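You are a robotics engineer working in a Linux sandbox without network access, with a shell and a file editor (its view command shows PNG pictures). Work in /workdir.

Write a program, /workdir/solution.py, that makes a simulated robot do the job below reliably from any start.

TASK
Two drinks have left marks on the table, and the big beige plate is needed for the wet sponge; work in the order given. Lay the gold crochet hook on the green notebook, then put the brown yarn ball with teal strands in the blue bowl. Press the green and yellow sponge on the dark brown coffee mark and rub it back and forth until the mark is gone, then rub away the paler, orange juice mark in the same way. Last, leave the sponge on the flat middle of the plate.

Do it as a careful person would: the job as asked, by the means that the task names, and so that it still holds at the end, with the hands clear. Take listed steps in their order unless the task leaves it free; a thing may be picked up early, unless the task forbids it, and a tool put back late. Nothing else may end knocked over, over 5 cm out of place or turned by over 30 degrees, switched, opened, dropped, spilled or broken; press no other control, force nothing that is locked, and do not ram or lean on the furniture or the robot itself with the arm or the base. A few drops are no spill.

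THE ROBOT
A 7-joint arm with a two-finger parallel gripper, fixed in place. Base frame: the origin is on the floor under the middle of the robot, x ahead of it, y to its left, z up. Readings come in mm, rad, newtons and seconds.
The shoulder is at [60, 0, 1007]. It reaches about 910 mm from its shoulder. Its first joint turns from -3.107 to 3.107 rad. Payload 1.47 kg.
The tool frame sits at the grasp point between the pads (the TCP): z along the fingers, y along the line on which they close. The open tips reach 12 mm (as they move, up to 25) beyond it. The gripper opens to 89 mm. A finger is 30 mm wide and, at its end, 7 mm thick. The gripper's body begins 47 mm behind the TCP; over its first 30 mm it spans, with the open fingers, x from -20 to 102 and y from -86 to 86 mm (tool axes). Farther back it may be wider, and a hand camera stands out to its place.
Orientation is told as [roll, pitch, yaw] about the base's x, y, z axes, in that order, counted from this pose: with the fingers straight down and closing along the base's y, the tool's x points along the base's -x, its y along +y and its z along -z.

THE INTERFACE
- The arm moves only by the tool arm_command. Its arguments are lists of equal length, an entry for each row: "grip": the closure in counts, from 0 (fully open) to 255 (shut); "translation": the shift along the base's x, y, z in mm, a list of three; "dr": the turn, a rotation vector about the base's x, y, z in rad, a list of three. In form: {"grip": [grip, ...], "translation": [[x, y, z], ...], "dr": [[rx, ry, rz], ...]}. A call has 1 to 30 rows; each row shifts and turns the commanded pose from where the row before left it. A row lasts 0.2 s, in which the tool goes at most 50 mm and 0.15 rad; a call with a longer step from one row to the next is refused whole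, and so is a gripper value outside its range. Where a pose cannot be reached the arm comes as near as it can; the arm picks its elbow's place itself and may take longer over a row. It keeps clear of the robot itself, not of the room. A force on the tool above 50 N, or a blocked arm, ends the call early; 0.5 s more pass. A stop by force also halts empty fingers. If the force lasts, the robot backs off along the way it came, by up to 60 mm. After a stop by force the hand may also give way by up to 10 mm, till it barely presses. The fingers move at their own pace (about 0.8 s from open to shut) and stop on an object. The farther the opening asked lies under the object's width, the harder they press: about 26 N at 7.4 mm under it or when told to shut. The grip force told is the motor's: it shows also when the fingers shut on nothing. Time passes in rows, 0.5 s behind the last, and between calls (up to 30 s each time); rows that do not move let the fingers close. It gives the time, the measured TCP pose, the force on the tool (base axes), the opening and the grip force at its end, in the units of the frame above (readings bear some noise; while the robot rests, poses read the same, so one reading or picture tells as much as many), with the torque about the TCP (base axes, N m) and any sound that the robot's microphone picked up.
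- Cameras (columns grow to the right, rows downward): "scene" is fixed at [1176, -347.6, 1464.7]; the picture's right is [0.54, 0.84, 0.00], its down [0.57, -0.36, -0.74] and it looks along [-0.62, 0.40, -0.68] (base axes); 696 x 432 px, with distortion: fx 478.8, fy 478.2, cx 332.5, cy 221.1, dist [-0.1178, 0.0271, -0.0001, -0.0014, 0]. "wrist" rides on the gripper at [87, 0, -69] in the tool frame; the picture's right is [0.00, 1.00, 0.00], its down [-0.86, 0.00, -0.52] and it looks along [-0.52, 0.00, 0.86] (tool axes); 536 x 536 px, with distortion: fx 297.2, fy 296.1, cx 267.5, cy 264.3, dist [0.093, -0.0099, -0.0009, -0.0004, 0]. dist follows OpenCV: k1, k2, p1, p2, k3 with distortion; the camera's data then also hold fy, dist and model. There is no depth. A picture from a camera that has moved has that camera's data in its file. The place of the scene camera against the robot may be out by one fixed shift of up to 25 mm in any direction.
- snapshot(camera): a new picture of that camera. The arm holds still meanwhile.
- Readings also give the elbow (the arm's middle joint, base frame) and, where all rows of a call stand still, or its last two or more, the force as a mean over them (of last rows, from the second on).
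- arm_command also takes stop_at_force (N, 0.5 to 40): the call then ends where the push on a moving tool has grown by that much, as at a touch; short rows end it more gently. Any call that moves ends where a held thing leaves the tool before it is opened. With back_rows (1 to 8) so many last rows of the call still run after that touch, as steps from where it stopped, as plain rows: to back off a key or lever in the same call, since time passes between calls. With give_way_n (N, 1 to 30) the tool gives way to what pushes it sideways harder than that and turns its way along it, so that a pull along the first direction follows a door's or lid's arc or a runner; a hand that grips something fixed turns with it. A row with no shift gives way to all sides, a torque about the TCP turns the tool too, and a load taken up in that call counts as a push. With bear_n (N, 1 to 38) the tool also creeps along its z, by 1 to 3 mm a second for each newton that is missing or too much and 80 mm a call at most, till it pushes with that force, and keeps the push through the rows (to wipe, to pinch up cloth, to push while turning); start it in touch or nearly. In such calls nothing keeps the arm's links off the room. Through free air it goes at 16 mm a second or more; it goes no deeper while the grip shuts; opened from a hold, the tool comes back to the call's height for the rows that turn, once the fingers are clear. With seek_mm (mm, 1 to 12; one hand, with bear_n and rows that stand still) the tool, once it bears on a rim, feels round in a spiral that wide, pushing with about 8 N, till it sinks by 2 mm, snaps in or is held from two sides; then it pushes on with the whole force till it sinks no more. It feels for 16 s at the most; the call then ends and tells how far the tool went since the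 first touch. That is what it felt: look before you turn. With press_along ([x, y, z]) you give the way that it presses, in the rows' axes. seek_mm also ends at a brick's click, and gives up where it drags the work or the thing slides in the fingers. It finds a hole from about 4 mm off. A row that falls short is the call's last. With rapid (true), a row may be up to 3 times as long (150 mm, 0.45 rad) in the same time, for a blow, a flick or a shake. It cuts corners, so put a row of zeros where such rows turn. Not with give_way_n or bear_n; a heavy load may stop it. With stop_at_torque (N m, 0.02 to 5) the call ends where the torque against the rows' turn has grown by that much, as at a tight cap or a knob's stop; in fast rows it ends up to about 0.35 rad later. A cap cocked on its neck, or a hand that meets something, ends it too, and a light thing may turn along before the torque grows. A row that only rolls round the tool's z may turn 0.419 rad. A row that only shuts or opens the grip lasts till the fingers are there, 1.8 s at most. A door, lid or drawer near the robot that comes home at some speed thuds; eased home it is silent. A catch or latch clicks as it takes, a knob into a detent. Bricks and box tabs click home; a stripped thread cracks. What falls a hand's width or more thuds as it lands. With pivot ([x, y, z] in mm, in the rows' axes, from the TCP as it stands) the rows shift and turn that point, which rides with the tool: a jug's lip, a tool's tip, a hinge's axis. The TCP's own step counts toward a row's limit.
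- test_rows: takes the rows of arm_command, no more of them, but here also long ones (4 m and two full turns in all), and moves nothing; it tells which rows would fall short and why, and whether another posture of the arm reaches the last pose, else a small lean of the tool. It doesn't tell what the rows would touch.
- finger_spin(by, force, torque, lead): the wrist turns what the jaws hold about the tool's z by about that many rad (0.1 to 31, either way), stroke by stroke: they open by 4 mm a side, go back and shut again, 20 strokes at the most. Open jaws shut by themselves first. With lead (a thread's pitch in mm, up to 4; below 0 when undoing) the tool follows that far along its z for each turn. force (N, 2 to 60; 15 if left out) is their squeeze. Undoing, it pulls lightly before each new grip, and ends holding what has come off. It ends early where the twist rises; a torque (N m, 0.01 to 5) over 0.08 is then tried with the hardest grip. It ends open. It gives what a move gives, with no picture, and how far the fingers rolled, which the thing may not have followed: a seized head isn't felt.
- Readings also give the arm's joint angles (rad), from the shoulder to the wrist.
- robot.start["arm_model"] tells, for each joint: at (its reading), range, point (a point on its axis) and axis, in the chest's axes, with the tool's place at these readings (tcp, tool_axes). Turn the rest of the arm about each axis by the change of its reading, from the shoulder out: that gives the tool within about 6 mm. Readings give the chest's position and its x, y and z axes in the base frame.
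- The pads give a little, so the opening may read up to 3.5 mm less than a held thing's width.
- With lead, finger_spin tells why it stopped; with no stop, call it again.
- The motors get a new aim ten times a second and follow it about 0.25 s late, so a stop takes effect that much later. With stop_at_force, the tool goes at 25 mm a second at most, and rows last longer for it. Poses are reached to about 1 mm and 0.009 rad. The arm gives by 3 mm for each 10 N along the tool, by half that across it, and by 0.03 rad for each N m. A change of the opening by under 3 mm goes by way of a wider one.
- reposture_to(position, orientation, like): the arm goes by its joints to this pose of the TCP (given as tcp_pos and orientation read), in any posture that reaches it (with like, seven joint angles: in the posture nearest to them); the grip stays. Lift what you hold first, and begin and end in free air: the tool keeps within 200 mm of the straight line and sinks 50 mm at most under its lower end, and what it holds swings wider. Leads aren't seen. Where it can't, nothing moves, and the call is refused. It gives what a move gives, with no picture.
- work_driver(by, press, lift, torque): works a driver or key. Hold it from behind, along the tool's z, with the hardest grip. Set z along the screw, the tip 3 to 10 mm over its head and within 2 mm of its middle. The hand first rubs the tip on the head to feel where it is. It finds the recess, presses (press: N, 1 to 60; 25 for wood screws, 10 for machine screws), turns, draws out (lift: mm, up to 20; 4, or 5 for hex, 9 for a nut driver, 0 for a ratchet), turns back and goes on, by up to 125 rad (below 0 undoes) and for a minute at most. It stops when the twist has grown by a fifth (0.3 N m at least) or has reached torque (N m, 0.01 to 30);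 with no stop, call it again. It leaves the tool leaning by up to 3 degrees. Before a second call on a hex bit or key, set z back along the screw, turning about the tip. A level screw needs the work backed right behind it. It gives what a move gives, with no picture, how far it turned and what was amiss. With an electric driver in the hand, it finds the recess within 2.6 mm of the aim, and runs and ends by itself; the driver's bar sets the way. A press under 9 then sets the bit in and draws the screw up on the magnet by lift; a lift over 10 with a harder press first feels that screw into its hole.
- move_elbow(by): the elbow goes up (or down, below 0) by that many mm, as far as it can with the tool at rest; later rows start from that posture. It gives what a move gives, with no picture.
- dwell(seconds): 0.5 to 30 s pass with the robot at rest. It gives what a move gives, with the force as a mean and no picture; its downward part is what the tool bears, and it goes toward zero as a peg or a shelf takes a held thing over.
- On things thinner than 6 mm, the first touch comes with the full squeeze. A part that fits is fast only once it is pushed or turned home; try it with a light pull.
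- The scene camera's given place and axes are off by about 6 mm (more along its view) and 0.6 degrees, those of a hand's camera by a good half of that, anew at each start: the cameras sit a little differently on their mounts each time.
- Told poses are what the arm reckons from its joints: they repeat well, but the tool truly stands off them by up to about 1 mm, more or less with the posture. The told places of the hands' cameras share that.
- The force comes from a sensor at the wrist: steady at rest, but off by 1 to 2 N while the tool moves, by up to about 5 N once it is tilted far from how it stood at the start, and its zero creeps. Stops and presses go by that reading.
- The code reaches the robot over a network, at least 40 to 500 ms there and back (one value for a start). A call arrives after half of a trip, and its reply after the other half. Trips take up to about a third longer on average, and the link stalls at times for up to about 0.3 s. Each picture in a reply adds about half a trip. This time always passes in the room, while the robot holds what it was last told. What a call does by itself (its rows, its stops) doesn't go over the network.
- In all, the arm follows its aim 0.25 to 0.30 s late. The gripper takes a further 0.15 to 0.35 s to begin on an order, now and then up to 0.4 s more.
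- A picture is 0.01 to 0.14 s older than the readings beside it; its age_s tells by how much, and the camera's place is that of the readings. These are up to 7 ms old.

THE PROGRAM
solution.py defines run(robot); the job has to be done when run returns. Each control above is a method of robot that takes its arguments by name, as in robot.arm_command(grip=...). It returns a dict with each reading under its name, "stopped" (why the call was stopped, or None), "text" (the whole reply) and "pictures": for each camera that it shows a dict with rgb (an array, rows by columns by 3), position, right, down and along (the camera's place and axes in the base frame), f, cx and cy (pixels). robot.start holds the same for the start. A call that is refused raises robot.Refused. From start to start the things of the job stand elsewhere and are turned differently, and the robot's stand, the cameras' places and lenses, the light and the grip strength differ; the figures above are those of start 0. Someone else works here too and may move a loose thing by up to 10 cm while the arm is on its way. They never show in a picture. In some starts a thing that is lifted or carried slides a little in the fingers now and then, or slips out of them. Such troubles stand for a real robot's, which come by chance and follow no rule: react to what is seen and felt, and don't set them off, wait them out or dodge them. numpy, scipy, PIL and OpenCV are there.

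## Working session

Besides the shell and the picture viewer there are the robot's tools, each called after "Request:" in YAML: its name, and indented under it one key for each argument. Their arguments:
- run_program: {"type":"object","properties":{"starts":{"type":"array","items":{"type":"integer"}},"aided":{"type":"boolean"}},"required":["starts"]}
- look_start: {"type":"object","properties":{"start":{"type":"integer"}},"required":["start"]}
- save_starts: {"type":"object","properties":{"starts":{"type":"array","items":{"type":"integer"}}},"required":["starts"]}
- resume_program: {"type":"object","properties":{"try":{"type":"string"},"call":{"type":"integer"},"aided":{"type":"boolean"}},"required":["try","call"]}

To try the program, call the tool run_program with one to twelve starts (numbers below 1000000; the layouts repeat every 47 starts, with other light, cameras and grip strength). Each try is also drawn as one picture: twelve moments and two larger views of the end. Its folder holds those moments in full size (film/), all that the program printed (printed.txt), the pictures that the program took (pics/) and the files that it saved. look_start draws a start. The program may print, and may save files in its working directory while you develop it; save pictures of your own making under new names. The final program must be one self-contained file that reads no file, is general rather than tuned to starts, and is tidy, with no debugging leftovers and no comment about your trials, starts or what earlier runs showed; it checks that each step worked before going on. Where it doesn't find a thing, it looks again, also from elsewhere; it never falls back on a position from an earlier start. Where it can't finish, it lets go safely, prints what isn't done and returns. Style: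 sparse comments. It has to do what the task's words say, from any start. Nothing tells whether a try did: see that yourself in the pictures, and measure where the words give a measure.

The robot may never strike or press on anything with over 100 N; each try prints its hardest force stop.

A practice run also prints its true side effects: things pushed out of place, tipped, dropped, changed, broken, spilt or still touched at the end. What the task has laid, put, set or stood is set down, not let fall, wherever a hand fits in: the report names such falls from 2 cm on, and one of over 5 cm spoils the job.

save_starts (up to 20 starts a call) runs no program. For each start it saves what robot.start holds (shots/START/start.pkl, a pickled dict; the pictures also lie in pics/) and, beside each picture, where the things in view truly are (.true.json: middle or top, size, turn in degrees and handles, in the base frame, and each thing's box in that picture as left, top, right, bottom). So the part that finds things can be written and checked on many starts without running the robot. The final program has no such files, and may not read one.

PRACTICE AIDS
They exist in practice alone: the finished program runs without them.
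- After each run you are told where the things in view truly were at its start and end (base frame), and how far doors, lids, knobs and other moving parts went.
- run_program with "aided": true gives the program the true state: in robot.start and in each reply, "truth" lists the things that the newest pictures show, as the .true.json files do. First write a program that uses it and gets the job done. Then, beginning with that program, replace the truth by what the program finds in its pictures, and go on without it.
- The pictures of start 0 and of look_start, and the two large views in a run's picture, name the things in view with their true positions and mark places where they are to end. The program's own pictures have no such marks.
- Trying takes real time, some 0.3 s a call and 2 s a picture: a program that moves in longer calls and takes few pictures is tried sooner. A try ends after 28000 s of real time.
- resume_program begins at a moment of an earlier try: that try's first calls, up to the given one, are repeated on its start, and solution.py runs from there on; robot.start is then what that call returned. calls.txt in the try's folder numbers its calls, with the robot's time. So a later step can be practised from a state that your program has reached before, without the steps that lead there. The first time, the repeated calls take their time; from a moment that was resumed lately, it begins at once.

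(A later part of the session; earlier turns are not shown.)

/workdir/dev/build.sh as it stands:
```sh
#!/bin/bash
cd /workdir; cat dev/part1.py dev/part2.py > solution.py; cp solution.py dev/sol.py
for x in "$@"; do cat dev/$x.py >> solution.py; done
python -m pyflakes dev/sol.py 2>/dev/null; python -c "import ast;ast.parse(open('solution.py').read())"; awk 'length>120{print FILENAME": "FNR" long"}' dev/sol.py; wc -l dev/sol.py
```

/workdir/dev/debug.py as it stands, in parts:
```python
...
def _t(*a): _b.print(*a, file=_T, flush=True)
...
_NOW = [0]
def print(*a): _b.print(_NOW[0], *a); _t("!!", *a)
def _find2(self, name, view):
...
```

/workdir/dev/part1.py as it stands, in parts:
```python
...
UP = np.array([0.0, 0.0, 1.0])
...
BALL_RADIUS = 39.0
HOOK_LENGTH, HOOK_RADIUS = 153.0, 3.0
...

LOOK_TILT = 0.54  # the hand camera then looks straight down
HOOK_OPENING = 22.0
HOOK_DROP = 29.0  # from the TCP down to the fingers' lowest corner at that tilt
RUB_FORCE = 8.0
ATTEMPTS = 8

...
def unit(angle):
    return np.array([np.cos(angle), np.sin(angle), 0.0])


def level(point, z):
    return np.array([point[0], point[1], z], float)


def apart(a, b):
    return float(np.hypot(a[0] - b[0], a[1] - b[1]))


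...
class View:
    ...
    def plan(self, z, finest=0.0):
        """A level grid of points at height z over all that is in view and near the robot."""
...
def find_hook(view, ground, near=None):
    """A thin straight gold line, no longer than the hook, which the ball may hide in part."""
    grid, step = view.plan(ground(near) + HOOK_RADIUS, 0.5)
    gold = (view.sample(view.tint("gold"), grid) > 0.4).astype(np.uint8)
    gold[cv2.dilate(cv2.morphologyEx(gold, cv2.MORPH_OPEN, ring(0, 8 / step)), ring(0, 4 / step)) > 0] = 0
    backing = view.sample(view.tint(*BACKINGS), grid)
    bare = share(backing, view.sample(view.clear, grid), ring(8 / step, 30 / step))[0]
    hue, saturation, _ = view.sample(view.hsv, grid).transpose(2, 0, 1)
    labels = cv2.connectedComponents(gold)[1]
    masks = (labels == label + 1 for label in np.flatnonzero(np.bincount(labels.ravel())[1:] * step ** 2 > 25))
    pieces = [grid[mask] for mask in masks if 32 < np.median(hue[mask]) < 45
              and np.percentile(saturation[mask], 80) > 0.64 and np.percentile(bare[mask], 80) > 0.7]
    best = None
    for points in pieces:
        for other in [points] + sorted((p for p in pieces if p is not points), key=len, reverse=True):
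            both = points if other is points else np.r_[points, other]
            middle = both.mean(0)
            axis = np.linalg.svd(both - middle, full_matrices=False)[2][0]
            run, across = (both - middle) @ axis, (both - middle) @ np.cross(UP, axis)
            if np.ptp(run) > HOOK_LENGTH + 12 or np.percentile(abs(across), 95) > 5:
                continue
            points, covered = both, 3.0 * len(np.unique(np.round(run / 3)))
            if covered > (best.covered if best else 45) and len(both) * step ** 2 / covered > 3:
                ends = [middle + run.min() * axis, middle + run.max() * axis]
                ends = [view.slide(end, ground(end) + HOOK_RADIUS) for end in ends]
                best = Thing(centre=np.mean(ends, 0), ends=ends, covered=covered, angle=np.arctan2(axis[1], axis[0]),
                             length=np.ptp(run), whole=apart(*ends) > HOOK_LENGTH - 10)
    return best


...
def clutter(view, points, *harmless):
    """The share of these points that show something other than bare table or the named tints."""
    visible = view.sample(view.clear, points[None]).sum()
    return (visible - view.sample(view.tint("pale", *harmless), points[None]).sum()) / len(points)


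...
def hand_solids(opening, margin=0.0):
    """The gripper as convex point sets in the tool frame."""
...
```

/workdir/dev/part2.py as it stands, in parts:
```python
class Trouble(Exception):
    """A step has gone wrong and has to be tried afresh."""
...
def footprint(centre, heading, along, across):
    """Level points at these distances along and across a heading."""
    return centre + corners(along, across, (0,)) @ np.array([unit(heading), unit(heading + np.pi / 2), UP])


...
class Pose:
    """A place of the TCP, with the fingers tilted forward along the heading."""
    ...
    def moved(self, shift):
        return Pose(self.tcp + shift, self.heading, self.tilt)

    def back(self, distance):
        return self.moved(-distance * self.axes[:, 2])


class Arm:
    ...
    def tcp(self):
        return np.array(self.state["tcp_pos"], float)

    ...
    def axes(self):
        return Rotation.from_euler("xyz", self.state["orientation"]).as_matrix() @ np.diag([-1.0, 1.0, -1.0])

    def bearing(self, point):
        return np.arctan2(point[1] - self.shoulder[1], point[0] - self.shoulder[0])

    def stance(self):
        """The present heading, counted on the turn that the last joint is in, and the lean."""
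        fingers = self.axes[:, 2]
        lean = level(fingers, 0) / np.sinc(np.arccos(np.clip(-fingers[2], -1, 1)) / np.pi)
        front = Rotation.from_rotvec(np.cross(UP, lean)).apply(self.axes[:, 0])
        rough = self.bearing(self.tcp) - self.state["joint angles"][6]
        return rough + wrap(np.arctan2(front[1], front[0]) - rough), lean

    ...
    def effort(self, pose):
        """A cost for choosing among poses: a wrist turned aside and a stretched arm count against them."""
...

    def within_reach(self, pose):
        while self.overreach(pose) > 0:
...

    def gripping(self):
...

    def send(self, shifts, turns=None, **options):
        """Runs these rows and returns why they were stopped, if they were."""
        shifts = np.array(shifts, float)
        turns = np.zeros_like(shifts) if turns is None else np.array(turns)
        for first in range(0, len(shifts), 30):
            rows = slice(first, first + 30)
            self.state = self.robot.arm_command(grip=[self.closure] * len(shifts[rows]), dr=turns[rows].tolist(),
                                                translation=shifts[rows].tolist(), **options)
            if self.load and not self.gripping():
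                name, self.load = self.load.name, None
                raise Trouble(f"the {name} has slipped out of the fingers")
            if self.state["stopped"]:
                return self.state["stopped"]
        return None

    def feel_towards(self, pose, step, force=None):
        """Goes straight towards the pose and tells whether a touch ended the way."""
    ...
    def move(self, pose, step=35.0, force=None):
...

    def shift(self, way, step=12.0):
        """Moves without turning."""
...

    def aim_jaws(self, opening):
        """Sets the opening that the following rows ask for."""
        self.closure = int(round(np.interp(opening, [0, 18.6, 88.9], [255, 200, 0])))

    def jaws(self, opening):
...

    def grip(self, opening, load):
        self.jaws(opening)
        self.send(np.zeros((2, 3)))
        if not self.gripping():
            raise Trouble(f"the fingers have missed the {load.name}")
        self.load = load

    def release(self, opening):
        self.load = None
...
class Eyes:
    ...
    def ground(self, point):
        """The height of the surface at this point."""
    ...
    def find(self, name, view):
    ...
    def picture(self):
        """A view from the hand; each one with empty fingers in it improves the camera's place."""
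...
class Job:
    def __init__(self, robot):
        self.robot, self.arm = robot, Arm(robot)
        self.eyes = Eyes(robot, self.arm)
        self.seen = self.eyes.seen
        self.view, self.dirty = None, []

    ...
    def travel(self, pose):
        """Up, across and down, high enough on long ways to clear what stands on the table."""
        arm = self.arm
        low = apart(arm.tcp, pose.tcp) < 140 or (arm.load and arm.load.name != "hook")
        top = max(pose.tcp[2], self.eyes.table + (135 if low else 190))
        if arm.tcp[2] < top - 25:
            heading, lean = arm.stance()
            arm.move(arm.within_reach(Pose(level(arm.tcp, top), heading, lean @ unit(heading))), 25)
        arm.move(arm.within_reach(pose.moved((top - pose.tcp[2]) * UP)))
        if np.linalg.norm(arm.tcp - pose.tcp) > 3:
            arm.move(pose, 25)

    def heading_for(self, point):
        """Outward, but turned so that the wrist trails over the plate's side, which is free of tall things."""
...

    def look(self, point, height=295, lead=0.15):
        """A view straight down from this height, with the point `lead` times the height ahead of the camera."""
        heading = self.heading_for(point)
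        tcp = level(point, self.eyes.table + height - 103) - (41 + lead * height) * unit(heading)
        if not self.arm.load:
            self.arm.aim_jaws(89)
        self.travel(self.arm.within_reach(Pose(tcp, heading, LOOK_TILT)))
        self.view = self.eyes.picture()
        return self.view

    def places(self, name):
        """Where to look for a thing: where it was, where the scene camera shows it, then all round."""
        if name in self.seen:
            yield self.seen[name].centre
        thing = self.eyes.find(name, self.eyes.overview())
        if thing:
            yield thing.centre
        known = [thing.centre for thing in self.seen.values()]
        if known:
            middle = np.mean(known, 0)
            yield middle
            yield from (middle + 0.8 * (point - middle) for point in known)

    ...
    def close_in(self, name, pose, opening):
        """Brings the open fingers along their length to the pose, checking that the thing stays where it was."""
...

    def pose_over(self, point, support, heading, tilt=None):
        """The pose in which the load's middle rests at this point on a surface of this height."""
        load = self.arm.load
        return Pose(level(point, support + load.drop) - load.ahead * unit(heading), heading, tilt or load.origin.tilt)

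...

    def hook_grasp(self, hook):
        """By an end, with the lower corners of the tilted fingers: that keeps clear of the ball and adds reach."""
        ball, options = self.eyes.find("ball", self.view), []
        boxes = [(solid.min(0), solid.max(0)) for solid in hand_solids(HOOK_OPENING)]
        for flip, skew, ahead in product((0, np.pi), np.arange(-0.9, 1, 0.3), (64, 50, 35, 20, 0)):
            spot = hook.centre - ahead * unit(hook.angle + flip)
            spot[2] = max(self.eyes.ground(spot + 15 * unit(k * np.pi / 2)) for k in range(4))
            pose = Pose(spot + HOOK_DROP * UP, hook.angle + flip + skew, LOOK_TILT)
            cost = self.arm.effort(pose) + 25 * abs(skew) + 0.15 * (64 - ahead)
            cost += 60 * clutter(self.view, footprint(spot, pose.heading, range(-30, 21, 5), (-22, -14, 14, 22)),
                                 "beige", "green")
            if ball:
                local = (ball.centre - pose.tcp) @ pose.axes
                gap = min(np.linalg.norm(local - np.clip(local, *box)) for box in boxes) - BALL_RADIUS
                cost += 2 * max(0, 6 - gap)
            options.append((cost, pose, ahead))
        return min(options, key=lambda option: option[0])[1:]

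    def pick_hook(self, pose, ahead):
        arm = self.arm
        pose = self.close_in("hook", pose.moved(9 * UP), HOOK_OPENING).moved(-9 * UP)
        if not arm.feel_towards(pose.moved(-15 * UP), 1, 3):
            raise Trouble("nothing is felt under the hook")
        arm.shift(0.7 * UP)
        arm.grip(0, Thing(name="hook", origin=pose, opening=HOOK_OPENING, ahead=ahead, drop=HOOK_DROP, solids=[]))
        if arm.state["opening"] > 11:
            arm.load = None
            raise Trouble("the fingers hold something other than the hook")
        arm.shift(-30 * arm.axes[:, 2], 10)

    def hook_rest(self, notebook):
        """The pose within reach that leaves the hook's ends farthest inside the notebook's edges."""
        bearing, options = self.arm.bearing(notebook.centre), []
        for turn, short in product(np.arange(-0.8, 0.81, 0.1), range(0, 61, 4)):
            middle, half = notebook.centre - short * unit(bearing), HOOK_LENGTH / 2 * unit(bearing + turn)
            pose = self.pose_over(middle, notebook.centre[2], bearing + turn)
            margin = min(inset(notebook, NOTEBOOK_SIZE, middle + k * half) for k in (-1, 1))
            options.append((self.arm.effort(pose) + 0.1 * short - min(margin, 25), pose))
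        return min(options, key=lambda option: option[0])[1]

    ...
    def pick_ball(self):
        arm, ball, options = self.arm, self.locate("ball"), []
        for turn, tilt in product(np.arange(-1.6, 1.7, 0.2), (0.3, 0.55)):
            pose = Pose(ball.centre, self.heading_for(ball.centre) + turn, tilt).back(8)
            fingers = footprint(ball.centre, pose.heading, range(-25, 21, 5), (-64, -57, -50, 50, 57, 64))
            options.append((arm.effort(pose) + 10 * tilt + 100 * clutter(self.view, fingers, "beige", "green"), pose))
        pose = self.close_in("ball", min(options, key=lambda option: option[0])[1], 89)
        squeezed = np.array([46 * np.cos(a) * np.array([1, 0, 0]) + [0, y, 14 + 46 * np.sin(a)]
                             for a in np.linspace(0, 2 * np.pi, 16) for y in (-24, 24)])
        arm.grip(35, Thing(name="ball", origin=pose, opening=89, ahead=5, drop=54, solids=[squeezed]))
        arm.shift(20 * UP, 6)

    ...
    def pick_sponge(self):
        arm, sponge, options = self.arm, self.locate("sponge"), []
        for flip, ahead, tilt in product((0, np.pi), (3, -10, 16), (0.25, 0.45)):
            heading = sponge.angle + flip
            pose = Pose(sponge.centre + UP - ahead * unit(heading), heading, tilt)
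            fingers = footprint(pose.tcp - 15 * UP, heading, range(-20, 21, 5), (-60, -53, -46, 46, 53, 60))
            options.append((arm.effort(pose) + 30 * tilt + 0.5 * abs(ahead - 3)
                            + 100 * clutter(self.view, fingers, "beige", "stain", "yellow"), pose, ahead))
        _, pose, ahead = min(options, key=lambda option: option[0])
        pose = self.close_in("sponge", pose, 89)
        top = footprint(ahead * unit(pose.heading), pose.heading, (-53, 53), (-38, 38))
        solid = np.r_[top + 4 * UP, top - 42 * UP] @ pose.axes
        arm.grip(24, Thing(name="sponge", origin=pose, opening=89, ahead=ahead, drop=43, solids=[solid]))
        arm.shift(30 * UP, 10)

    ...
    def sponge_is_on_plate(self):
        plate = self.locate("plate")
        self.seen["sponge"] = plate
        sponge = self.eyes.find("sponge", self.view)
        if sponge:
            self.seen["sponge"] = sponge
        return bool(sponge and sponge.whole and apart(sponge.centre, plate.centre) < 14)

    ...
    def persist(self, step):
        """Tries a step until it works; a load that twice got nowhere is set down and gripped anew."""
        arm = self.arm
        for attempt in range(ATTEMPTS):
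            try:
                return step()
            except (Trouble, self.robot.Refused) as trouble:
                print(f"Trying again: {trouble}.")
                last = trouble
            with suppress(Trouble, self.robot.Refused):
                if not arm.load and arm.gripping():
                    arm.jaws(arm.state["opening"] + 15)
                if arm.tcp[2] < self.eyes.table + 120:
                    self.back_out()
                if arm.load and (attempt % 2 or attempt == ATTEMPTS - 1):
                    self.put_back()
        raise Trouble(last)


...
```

```bash
cd /workdir
python - <<'EOF'
def sub(s,a,b):
    assert s.count(a)==1,(s.count(a),a)
    return s.replace(a,b)
s=open('dev/part2.py').read()
s=sub(s,'''        """The present heading, counted on the turn that the last joint is in, and the lean."""''','''        """The present heading, counted on the side that the last joint is turned to, and the lean."""''')
s=sub(s,'self.bearing(self.tcp) - self.state["joint angles"][6]','self.bearing(self.tcp) - np.clip(self.state["joint angles"][6], -1, 1)')
s=sub(s,'''            if self.load and not self.gripping():
                name, self.load = self.load.name, None
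                raise Trouble(f"the {name} has slipped out of the fingers")
''','''            if self.load:
                self.load.centre = self.tcp
                if not self.gripping():
                    name, self.load = self.load.name, None
                    raise Trouble(f"the {name} has slipped out of the fingers")
''')
s=sub(s,'''    def aim_jaws(self''','''    def raise_elbow(self):
        """An elbow that has drifted aside would sooner or later run a joint into its limit."""
        if abs(self.state["joint angles"][2]) > 0.6:
            with suppress(self.robot.Refused):
                self.state = self.robot.move_elbow(by=100)

    def aim_jaws(self''')
s=sub(s,'''    def grip(self, opening, load):
        self.jaws(opening)
        self.send(np.zeros((2, 3)))
        if not self.gripping():
            raise Trouble(f"the fingers have missed the {load.name}")
        self.load = load

''','')
s=sub(s,'''        arm.move(arm.within_reach(pose.moved((top - pose.tcp[2]) * UP)))
''','''        arm.move(arm.within_reach(pose.moved((top - pose.tcp[2]) * UP)))
        arm.raise_elbow()
''')
a=s.index('    def look(self');b=s.index('    def places(self')
s=s[:a]+'''    def look(self, point, height=295, lead=0.15):
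        """A view from this height, with the point `lead` rad above the picture's middle."""
        arm, heading = self.arm, self.heading_for(point)
        # Near the robot the hand stands more upright, to keep the wrist off the shoulder's axis.
        pose = Pose(level(point, self.eyes.table + height), heading,
                    np.interp(apart(point, arm.shoulder), [350, 540], [0.05, LOOK_TILT]))
        pose = pose.moved(-height * np.tan(pose.tilt - LOOK_TILT + lead) * unit(heading) - pose.axes @ HAND_CAMERA)
        if not arm.load:
            arm.aim_jaws(89)
        self.travel(arm.within_reach(pose))
        self.view = self.eyes.picture()
        return self.view

'''+s[b:]
s=sub(s,'''    def pose_over(self''','''    def grip(self, name, pose, squeeze, widest, **load):
        """Shuts the fingers to `squeeze` and keeps what is needed to carry the thing and to put it back."""
        arm, opening = self.arm, self.arm.state["opening"]
        arm.jaws(squeeze)
        arm.send(np.zeros((2, 3)))
        if not arm.gripping() or arm.state["opening"] > widest:
            arm.jaws(opening)
            raise Trouble(f"the fingers have not got hold of the {name}")
        arm.load = self.seen[name] = Thing(name=name, centre=arm.tcp, origin=pose, opening=opening, **load)

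    def pose_over(self''')
a=s.index('    def hook_grasp');b=s.index('    def hook_rest')
s=s[:a]+'''    def hook_grasp(self, hook):
        """By an end, with the lower corners of the tilted fingers: that keeps clear of the ball and adds reach."""
        ball, options = self.eyes.find("ball", self.view), []
        boxes = [(solid.min(0), solid.max(0)) for solid in hand_solids(HOOK_OPENING)]
        for flip, skew, ahead in product((0, np.pi), np.arange(-0.9, 1, 0.3), (64, 52, 38, 20, 0)):
            spot, heading = hook.centre - ahead * unit(hook.angle + flip), hook.angle + flip + skew
            heights = [self.eyes.ground(point) for point in footprint(spot, heading, (-8, 20), (-18, 18))]
            pose = Pose(level(spot, max(heights) + HOOK_DROP), heading, LOOK_TILT)
            fingers = footprint(spot, heading, range(-30, 21, 5), (-22, -14, 14, 22))
            cost = (self.arm.effort(pose) + 25 * abs(skew) + 0.15 * (64 - ahead) + 10 * self.misses.count(ahead)
                    + 2 * max(0, np.ptp(heights) - 8) + 60 * clutter(self.view, fingers, "beige", "green"))
            if ball:
                local = (ball.centre - pose.tcp) @ pose.axes
                gap = min(np.linalg.norm(local - np.clip(local, *box)) for box in boxes) - BALL_RADIUS
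                cost += 2 * max(0, 6 - gap)
            options.append((cost, pose, ahead))
        return min(options, key=lambda option: option[0])[1:]

    def pick_hook(self, pose, ahead):
        arm = self.arm
        self.misses.append(ahead)
        pose = self.close_in("hook", pose.moved(7 * UP), HOOK_OPENING).moved(-7 * UP)
        if not arm.feel_towards(pose.moved(-20 * UP), 1, 3):
            raise Trouble("nothing is felt under the hook")
        self.grip("hook", pose, 0, 11, ahead=ahead, drop=HOOK_DROP, solids=[])
        self.misses.clear()
        arm.shift(-30 * arm.axes[:, 2], 10)

'''+s[b:]
s=sub(s,"self.view, self.dirty = None, []","self.view, self.dirty, self.misses = None, [], []")
s=sub(s,'''        squeezed = np.array([46 * np.cos(a) * np.array([1, 0, 0]) + [0, y, 14 + 46 * np.sin(a)]
                             for a in np.linspace(0, 2 * np.pi, 16) for y in (-24, 24)])
        arm.grip(35, Thing(name="ball", origin=pose, opening=89, ahead=5, drop=54, solids=[squeezed]))
''','''        squeezed = np.array([[46 * np.cos(turn), y, 14 + 46 * np.sin(turn)]
                             for turn in np.linspace(0, 2 * np.pi, 16) for y in (-24, 24)])
        self.grip("ball", pose, 35, 65, ahead=5, drop=54, solids=[squeezed])
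''')
s=sub(s,'''arm.grip(24, Thing(name="sponge", origin=pose, opening=89, ahead=ahead, drop=43, solids=[solid]))''','''self.grip("sponge", pose, 24, 50, ahead=ahead, drop=44, solids=[solid])''')
s=sub(s,'''        self.seen["sponge"] = plate
''','')
s=sub(s,'''                if not arm.load and arm.gripping():
                    arm.jaws(arm.state["opening"] + 15)
''','')
open('dev/part2.py','w').write(s)
s=open('dev/part1.py').read()
s=sub(s,'LOOK_TILT = 0.54 ','HAND_CAMERA = np.array([87.0, 0.0, -69.0])  # in the tool frame\nLOOK_TILT = 0.54 ')
s=sub(s,'ATTEMPTS = 8','ATTEMPTS = 14')
s=sub(s,'np.ptp(run) > HOOK_LENGTH + 12 or','np.ptp(run) > 1.25 * HOOK_LENGTH or')
open('dev/part1.py','w').write(s)
EOF
cat > dev/faults.py <<'EOF'


class _Faulty:
    """Drops each load on purpose, once early in a lift and once anywhere on the way."""
    def __init__(s, robot):
        s.r = robot; s.rng = np.random.default_rng(int(sum(abs(x) for x in robot.start["joint angles"]) * 1e4) + _SEED)
        s.plan = {n: [s.rng.uniform(30, 130), s.rng.uniform(130, far)] for n, far in _DROPS}; s.way = 0; s.arm = None; s.last = None
    def __getattr__(s, k): return getattr(s.r, k)
    def arm_command(s, grip, translation, dr, **o):
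        load = s.arm.load
        if load is not s.last: s.way, s.last = 0, load
        if load and s.plan.get(load.name) and "bear_n" not in o:
            for k, t in enumerate(translation):
                s.way += np.linalg.norm(t)
                if s.way > s.plan[load.name][0]:
                    s.plan[load.name].pop(0)
                    if k: s.r.arm_command(grip=grip[:k], translation=translation[:k], dr=dr[:k], **o)
                    z = [[0, 0, 0]]
                    r = s.r.arm_command(grip=[200 if load.name == "hook" else 0], translation=z, dr=z)
                    _t("!! DROP", load.name, r["tcp_pos"]); s.r.dwell(seconds=0.5)
                    return s.r.arm_command(grip=grip[:1] * 5, translation=z * 5, dr=z * 5)
        return s.r.arm_command(grip=grip, translation=translation, dr=dr, **o)
_SEED = 0; _DROPS = (("hook", 700), ("ball", 650), ("sponge", 900))
_ainit = Arm.__init__
def _ainit2(self, robot):
    _ainit(self, _Faulty(robot)); self.robot.arm = self
Arm.__init__ = _ainit2
EOF
sed -i 's/def print(\*a): _b.print(_NOW\[0\], \*a); _t("!!", \*a)/def print(*a): _b.print("%.0f" % _NOW[0], a[0].replace("Trying again: the ", "").replace("has slipped out of the fingers", "slip"), end=" | "); _t("!!", *a)/' dev/debug.py
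dev/build.sh debug faults; python -c "
import sys;sys.path.insert(0,'dev')
from common import *
print(sorted({round(load(i)[0]['joint angles'][6],1) for i in range(32)}))"
```

```text
943 dev/sol.py
[-2.8, -2.6, -2.5, -2.4, -2.3, -2.1, -1.9, -1.8, -1.6, -1.5, -1.4, 1.6, 1.8, 2.0, 2.2, 2.3, 2.4, 2.5, 2.7, 2.8]
```

Request:
run_program:
  starts: [22,1,4,7]

```text
start 22: the program crashed; ended at 450 s after 258 calls; force stops 0; side effects: none; picture: runs/016_start22/film.png
truly, at the start (base frame, mm): crochet hook middle [445.0, -623.0, 754.0], turned -8.0 degrees; pattern notebook middle [774.0, -386.0, 746.0], turned 84.0 degrees; yarn ball middle [445.0, -581.0, 788.0], turned -90.0 degrees; bead bowl top [540.0, -97.0, 747.0], turned -77.0 degrees; sponge middle [467.0, -282.0, 756.0]; stoneware plate top [447.0, -579.0, 749.0], turned -90.0 degrees; short crochet spiral middle [492.0, -390.0, 761.0], turned -90.0 degrees; dial middle [370.0, -140.0, 788.0], turned to 0.0 degrees (shut 0.0, open 355.0); kitchen timer middle [370.0, -140.0, 757.0], turned -90.0 degrees; stoneware plate middle [447.0, -579.0, 753.0], turned -90.0 degrees; bead bowl middle [540.0, -97.0, 766.0], turned -77.0 degrees; phone stand cradle middle [684.0, -585.0, 814.0], turned to 0.0 degrees (shut 0.0, open -50.0); box lid middle [375.0, 30.0, 837.0], turned -85.0 degrees
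truly, at the end (base frame, mm): crochet hook middle [774.0, -384.0, 756.0], turned -28.0 degrees; pattern notebook middle [774.0, -386.0, 746.0], turned 84.0 degrees; yarn ball middle [542.0, -98.0, 785.0], turned 82.0 degrees; sponge middle [446.0, -576.0, 765.0]; stoneware plate top [447.0, -579.0, 749.0], turned -90.0 degrees; short crochet spiral middle [492.0, -390.0, 761.0], turned -90.0 degrees; stoneware plate middle [447.0, -579.0, 753.0], turned -90.0 degrees; stitch chart middle [434.0, -718.0, 740.0], its own corners [[355.0, -645.0, 740.0], [356.0, -791.0, 740.0], [514.0, -790.0, 740.0], [513.0, -644.0, 740.0]], 100% lying open; phone stand cradle middle [684.0, -585.0, 814.0], turned to 0.0 degrees (shut 0.0, open -50.0); dial middle [369.0, -140.0, 788.0], turned to -0.0 degrees (shut 0.0, open 355.0); kitchen timer middle [369.0, -140.0, 757.0], turned -90.0 degrees; phone stand arm middle [721.0, -586.0, 796.0], turned to 0.0 degrees (shut -35.0, open 15.0); phone stand swivel middle [703.0, -586.0, 749.0], turned to -0.0 degrees (shut -180.0, open 180.0); phone stand middle [703.0, -586.0, 742.0], turned -90.0 degrees; bead bowl middle [538.0, -98.0, 766.0], turned -78.0 degrees
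truly, parts that move: dial turns from 0 (shut) to 355 (open) degrees: 0 at the start, 0 to 0 on the way, -0 at the end; phone stand cradle turns from 0 (shut) to -50 (open) degrees: 0 at the start, 0 to 0 on the way, 0 at the end; phone stand arm turns from -35 (shut) to 15 (open) degrees: 0 at the start, 0 to 0 on the way, 0 at the end; phone stand swivel turns from -180 (shut) to 180 (open) degrees: -0 at the start, -0 to -0 on the way, -0 at the end; desk lamp switch slides from 0 (shut) to 2 (open) mm: -0 at the start, -0 to -0 on the way, -0 at the end
38 hook slip. | 72 hook slip. | 129 ball slip. | 156 ball slip. | 222 sponge slip. | 272 sponge slip. | 450 Done. | Traceback (most recent call last):
  File "<frozen runpy>", line 203, in _run_module_as_main
  File "<frozen runpy>", line 88, in _run_code
  File "solution.py", line 980, in run
    _pickle.dump(out, open("log.pkl", "wb"))
    ~~~~~~~~~~~~^^^^^^^^^^^^^^^^^^^^^^^^^^^^
_pickle.PicklingError: Can't pickle <class '<run_path>.Pose'>: import of module '<run_path>' failed

start 1: the program crashed; ended at 456 s after 252 calls; force stops 0; side effects: none; picture: runs/016_start1/film.png
truly, at the start (base frame, mm): crochet hook middle [445.0, -623.0, 754.0], turned -8.0 degrees; pattern notebook middle [809.0, -340.0, 746.0], turned -109.0 degrees; yarn ball middle [445.0, -581.0, 788.0], turned -90.0 degrees; bead bowl top [543.0, -113.0, 747.0], turned -138.0 degrees; sponge middle [495.0, -264.0, 756.0]; short crochet spiral middle [492.0, -390.0, 761.0], turned -90.0 degrees; stoneware plate middle [447.0, -579.0, 753.0], turned -90.0 degrees; dial middle [370.0, -140.0, 788.0], turned to 0.0 degrees (shut 0.0, open 355.0)
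truly, at the end (base frame, mm): crochet hook middle [799.0, -337.0, 756.0], turned -25.0 degrees; pattern notebook middle [809.0, -340.0, 746.0], turned -109.0 degrees; yarn ball middle [548.0, -113.0, 785.0], turned 56.0 degrees; sponge middle [447.0, -577.0, 765.0]; stoneware plate top [447.0, -579.0, 749.0], turned -90.0 degrees; short crochet spiral middle [495.0, -397.0, 761.0], turned -87.0 degrees; stoneware plate middle [447.0, -579.0, 753.0], turned -90.0 degrees; stitch chart middle [434.0, -718.0, 740.0], its own corners [[355.0, -645.0, 740.0], [356.0, -791.0, 740.0], [514.0, -790.0, 740.0], [513.0, -644.0, 740.0]], 100% lying open; phone stand cradle middle [684.0, -585.0, 814.0], turned to 0.0 degrees (shut 0.0, open -50.0); dial middle [370.0, -140.0, 788.0], turned to 0.0 degrees (shut 0.0, open 355.0); kitchen timer middle [370.0, -140.0, 757.0], turned -90.0 degrees; phone stand arm middle [721.0, -586.0, 796.0], turned to 0.0 degrees (shut -35.0, open 15.0); phone stand swivel middle [703.0, -586.0, 749.0], turned to -0.0 degrees (shut -180.0, open 180.0); phone stand middle [703.0, -586.0, 742.0], turned -90.0 degrees; bead bowl middle [543.0, -113.0, 766.0], turned -138.0 degrees
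truly, parts that move: dial turns from 0 (shut) to 355 (open) degrees: 0 at the start, 0 to 0 on the way, 0 at the end; phone stand cradle turns from 0 (shut) to -50 (open) degrees: 0 at the start, 0 to 0 on the way, 0 at the end; phone stand arm turns from -35 (shut) to 15 (open) degrees: 0 at the start, 0 to 0 on the way, 0 at the end; phone stand swivel turns from -180 (shut) to 180 (open) degrees: -0 at the start, -0 to -0 on the way, -0 at the end; desk lamp switch slides from 0 (shut) to 2 (open) mm: -0 at the start, -0 to -0 on the way, -0 at the end
37 hook slip. | 71 hook slip. | 150 ball slip. | 218 sponge slip. | 305 sponge slip. | 454 Done. | Traceback (most recent call last):
  File "<frozen runpy>", line 203, in _run_module_as_main
  File "<frozen runpy>", line 88, in _run_code
  File "solution.py", line 980, in run
    _pickle.dump(out, open("log.pkl", "wb"))
    ~~~~~~~~~~~~^^^^^^^^^^^^^^^^^^^^^^^^^^^^
_pickle.PicklingError: Can't pickle <class '<run_path>.Pose'>: import of module '<run_path>' failed

start 4: the program crashed; ended at 535 s after 267 calls; force stops 0; side effects: none; picture: runs/016_start4/film.png
truly, at the start (base frame, mm): crochet hook middle [791.0, -91.0, 754.0], turned 37.0 degrees; pattern notebook middle [818.0, 327.0, 746.0], turned -137.0 degrees; yarn ball middle [761.0, -60.0, 788.0], turned -45.0 degrees; bead bowl top [582.0, 361.0, 747.0], turned 53.0 degrees; sponge middle [523.0, 186.0, 756.0]; stoneware plate top [761.0, -58.0, 749.0], turned -45.0 degrees
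truly, at the end (base frame, mm): crochet hook middle [812.0, 329.0, 756.0], turned -11.0 degrees; pattern notebook middle [818.0, 327.0, 746.0], turned -137.0 degrees; yarn ball middle [579.0, 365.0, 785.0], turned 10.0 degrees; bead bowl top [582.0, 361.0, 747.0], turned 53.0 degrees; sponge middle [759.0, -58.0, 765.0]; stoneware plate top [761.0, -58.0, 749.0], turned -45.0 degrees; stoneware plate middle [761.0, -58.0, 753.0], turned -45.0 degrees; short crochet spiral middle [659.0, 108.0, 761.0], turned -45.0 degrees; stitch chart middle [850.0, -165.0, 740.0], its own corners [[743.0, -170.0, 740.0], [846.0, -272.0, 740.0], [958.0, -160.0, 740.0], [854.0, -57.0, 740.0]], 100% lying open; phone stand cradle middle [933.0, 105.0, 814.0], turned to 0.0 degrees (shut 0.0, open -50.0); dial middle [396.0, 198.0, 788.0], turned to 0.0 degrees (shut 0.0, open 355.0); kitchen timer middle [396.0, 198.0, 757.0], turned -45.0 degrees; phone stand arm middle [960.0, 130.0, 796.0], turned to 0.0 degrees (shut -35.0, open 15.0); phone stand swivel middle [947.0, 118.0, 749.0], turned to -0.0 degrees (shut -180.0, open 180.0); phone stand middle [947.0, 118.0, 742.0], turned -45.0 degrees; bead bowl middle [582.0, 361.0, 766.0], turned 53.0 degrees
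truly, parts that move: dial turns from 0 (shut) to 355 (open) degrees: 0 at the start, 0 to 0 on the way, 0 at the end; phone stand cradle turns from 0 (shut) to -50 (open) degrees: 0 at the start, 0 to 0 on the way, 0 at the end; phone stand arm turns from -35 (shut) to 15 (open) degrees: 0 at the start, 0 to 0 on the way, 0 at the end; phone stand swivel turns from -180 (shut) to 180 (open) degrees: -0 at the start, -0 to -0 on the way, -0 at the end; desk lamp switch slides from 0 (shut) to 2 (open) mm: -0 at the start, -0 to -0 on the way, -0 at the end
52 hook slip. | 94 hook slip. | 167 ball slip. | 194 ball slip. | 279 sponge slip. | 316 sponge slip. | 534 Done. | Traceback (most recent call last):
  File "<frozen runpy>", line 203, in _run_module_as_main
  File "<frozen runpy>", line 88, in _run_code
  File "solution.py", line 980, in run
    _pickle.dump(out, open("log.pkl", "wb"))
    ~~~~~~~~~~~~^^^^^^^^^^^^^^^^^^^^^^^^^^^^
_pickle.PicklingError: Can't pickle <class '<run_path>.Pose'>: import of module '<run_path>' failed

start 7: the program crashed; ended at 545 s after 301 calls; force stops 0; side effects: hook gold was dropped, not set down; picture: runs/016_start7/film.png
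truly, at the start (base frame, mm): crochet hook middle [623.0, 445.0, 754.0], turned 82.0 degrees; pattern notebook middle [409.0, 733.0, 746.0], turned -13.0 degrees; yarn ball middle [580.0, 445.0, 788.0], turned 0.0 degrees; bead bowl top [129.0, 604.0, 747.0], turned -149.0 degrees; sponge middle [270.0, 470.0, 756.0]; stoneware plate top [579.0, 447.0, 749.0], turned 0.0 degrees; short crochet spiral middle [390.0, 492.0, 761.0], turned 0.0 degrees; dial middle [140.0, 370.0, 788.0], turned to 0.0 degrees (shut 0.0, open 355.0); stoneware plate middle [579.0, 447.0, 753.0], turned 0.0 degrees; kitchen timer middle [140.0, 370.0, 757.0], turned 0.0 degrees
truly, at the end (base frame, mm): crochet hook middle [414.0, 733.0, 756.0], turned 64.0 degrees; pattern notebook middle [409.0, 733.0, 746.0], turned -13.0 degrees; yarn ball middle [126.0, 606.0, 785.0], turned -18.0 degrees; sponge middle [578.0, 446.0, 765.0]; stoneware plate top [579.0, 447.0, 749.0], turned 0.0 degrees; stoneware plate middle [579.0, 447.0, 753.0], turned 0.0 degrees; short crochet spiral middle [390.0, 492.0, 761.0], turned 0.0 degrees; stitch chart middle [718.0, 434.0, 740.0], its own corners [[645.0, 355.0, 740.0], [791.0, 356.0, 740.0], [790.0, 514.0, 740.0], [644.0, 513.0, 740.0]], 100% lying open; phone stand cradle middle [585.0, 684.0, 814.0], turned to 0.0 degrees (shut 0.0, open -50.0); dial middle [140.0, 370.0, 788.0], turned to 0.0 degrees (shut 0.0, open 355.0); kitchen timer middle [140.0, 370.0, 757.0], turned 0.0 degrees; phone stand arm middle [586.0, 721.0, 796.0], turned to 0.0 degrees (shut -35.0, open 15.0); phone stand swivel middle [586.0, 703.0, 749.0], turned to -0.0 degrees (shut -180.0, open 180.0); phone stand middle [586.0, 703.0, 742.0], turned 0.0 degrees
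truly, parts that move: dial turns from 0 (shut) to 355 (open) degrees: 0 at the start, 0 to 0 on the way, 0 at the end; phone stand cradle turns from 0 (shut) to -50 (open) degrees: 0 at the start, 0 to 0 on the way, 0 at the end; phone stand arm turns from -35 (shut) to 15 (open) degrees: 0 at the start, 0 to 0 on the way, 0 at the end; phone stand swivel turns from -180 (shut) to 180 (open) degrees: -0 at the start, -0 to -0 on the way, -0 at the end; desk lamp switch slides from 0 (shut) to 2 (open) mm: -0 at the start, -0 to -0 on the way, -0 at the end
34 hook slip. | 68 hook slip. | 108 hook slip. | 136 hook slip. | 202 ball slip. | 232 ball slip. | 310 sponge slip. | 431 sponge slip. | 545 Done. | Traceback (most recent call last):
  File "<frozen runpy>", line 203, in _run_module_as_main
  File "<frozen runpy>", line 88, in _run_code
  File "solution.py", line 980, in run
    _pickle.dump(out, open("log.pkl", "wb"))
    ~~~~~~~~~~~~^^^^^^^^^^^^^^^^^^^^^^^^^^^^
_pickle.PicklingError: Can't pickle <class '<run_path>.Pose'>: import of module '<run_path>' failed
```

```bash
cd /workdir && cat dev/build.sh && cat dev/debug.py && cat dev/faults.py && wc -l dev/part1.py dev/part2.py && ls runs
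```

```text
#!/bin/bash
cd /workdir; cat dev/part1.py dev/part2.py > solution.py; cp solution.py dev/sol.py
for x in "$@"; do cat dev/$x.py >> solution.py; done
python -m pyflakes dev/sol.py 2>/dev/null; python -c "import ast;ast.parse(open('solution.py').read())"; awk 'length>120{print FILENAME": "FNR" long"}' dev/sol.py; wc -l dev/sol.py


import pickle as _pickle, builtins as _b
_T = open("trace.txt", "w"); _LOG = []
def _t(*a): _b.print(*a, file=_T, flush=True)
np.set_printoptions(precision=1, suppress=True, linewidth=200)
_run, _find, _pic, _res, _send = run, Eyes.find, Eyes.picture, residue, Arm.send
_NOW = [0]
def print(*a): _b.print("%.0f" % _NOW[0], a[0].replace("Trying again: the ", "").replace("has slipped out of the fingers", "slip"), end=" | "); _t("!!", *a)
def _find2(self, name, view):
    r = _find(self, name, view)
    if r is not None or name not in SUPPORTS:
        _t("   find", name, r and " ".join(k + "=" + str((np.round(np.array(v, float), 2) if k != "marks" else len(v))) for k, v in vars(r).items() if k not in ("ends",)))
    return r
def _pic2(self):
    v = _pic(self)
    _LOG.append(dict(view=v, state={k: x for k, x in self.arm.state.items() if k != "pictures"}, table=self.table, seen=dict(self.seen), load=self.arm.load and self.arm.load.name))
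    _t("PIC", len(_LOG) - 1, "mount", mount_error(self.sights), len(self.sights), "table %.1f" % self.table)
    return v
def residue(view, mark):
    r = _res(view, mark); _t("   residue", mark.name, mark.rounds, len(r)); return r
def _send2(self, shifts, turns=None, **o):
    try: return _send(self, shifts, turns, **o)
    finally:
        r = self.state; _NOW[0] = r["t"]
        _t(" t", r["t"], len(shifts), o or "", r["tcp_pos"], r["orientation"], "F", r["ft_force"], "o", r["opening"], r["grasp_force"], (r["stopped"] or "")[:60])
Eyes.find, Eyes.picture, Arm.send = _find2, _pic2, _send2
def run(robot):
    try: _run(robot)
    finally:
        out = []
        for e in _LOG:
            v = e.pop("view")
            e["picture"] = dict(rgb=(np.clip(v.raw, 0, 255)).astype(np.uint8), position=v.eye, right=v.axes[0], down=v.axes[1], along=v.axes[2], f=v.focal[0], fy=v.focal[1], cx=v.middle[0], cy=v.middle[1], dist=v.dist)
            e["cast"], e["clear"] = v.cast, v.clear > 0
            out.append(e)
        _pickle.dump(out, open("log.pkl", "wb"))
_init = View.__init__
def _init2(self, picture, *a, **k):
    _init(self, picture, *a, **k); self.raw = np.asarray(picture["rgb"])
View.__init__ = _init2


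class _Faulty:
    """Drops each load on purpose, once early in a lift and once anywhere on the way."""
    def __init__(s, robot):
        s.r = robot; s.rng = np.random.default_rng(int(sum(abs(x) for x in robot.start["joint angles"]) * 1e4) + _SEED)
        s.plan = {n: [s.rng.uniform(30, 130), s.rng.uniform(130, far)] for n, far in _DROPS}; s.way = 0; s.arm = None; s.last = None
    def __getattr__(s, k): return getattr(s.r, k)
    def arm_command(s, grip, translation, dr, **o):
        load = s.arm.load
        if load is not s.last: s.way, s.last = 0, load
        if load and s.plan.get(load.name) and "bear_n" not in o:
            for k, t in enumerate(translation):
                s.way += np.linalg.norm(t)
                if s.way > s.plan[load.name][0]:
                    s.plan[load.name].pop(0)
                    if k: s.r.arm_command(grip=grip[:k], translation=translation[:k], dr=dr[:k], **o)
                    z = [[0, 0, 0]]
                    r = s.r.arm_command(grip=[200 if load.name == "hook" else 0], translation=z, dr=z)
                    _t("!! DROP", load.name, r["tcp_pos"]); s.r.dwell(seconds=0.5)
                    return s.r.arm_command(grip=grip[:1] * 5, translation=z * 5, dr=z * 5)
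        return s.r.arm_command(grip=grip, translation=translation, dr=dr, **o)
_SEED = 0; _DROPS = (("hook", 700), ("ball", 650), ("sponge", 900))
_ainit = Arm.__init__
def _ainit2(self, robot):
    _ainit(self, _Faulty(robot)); self.robot.arm = self
Arm.__init__ = _ainit2
  360 dev/part1.py
  583 dev/part2.py
  943 total
003_start1
004_start1
005_start1
006_start1
007_start2
007_start3
007_start5
007_start6
008_start12
008_start14
008_start16
008_start19
008_start21
008_start22
008_start23
008_start8
009_start0
009_start2
010_start0
011_start17
011_start2
011_start22
011_start23
011_start31
011_start8
012_start0
012_start22
013_start0
013_start17
013_start2
013_start22
014_start17
014_start2
014_start22
015_start17
015_start2
016_start1
016_start22
016_start4
016_start7
```

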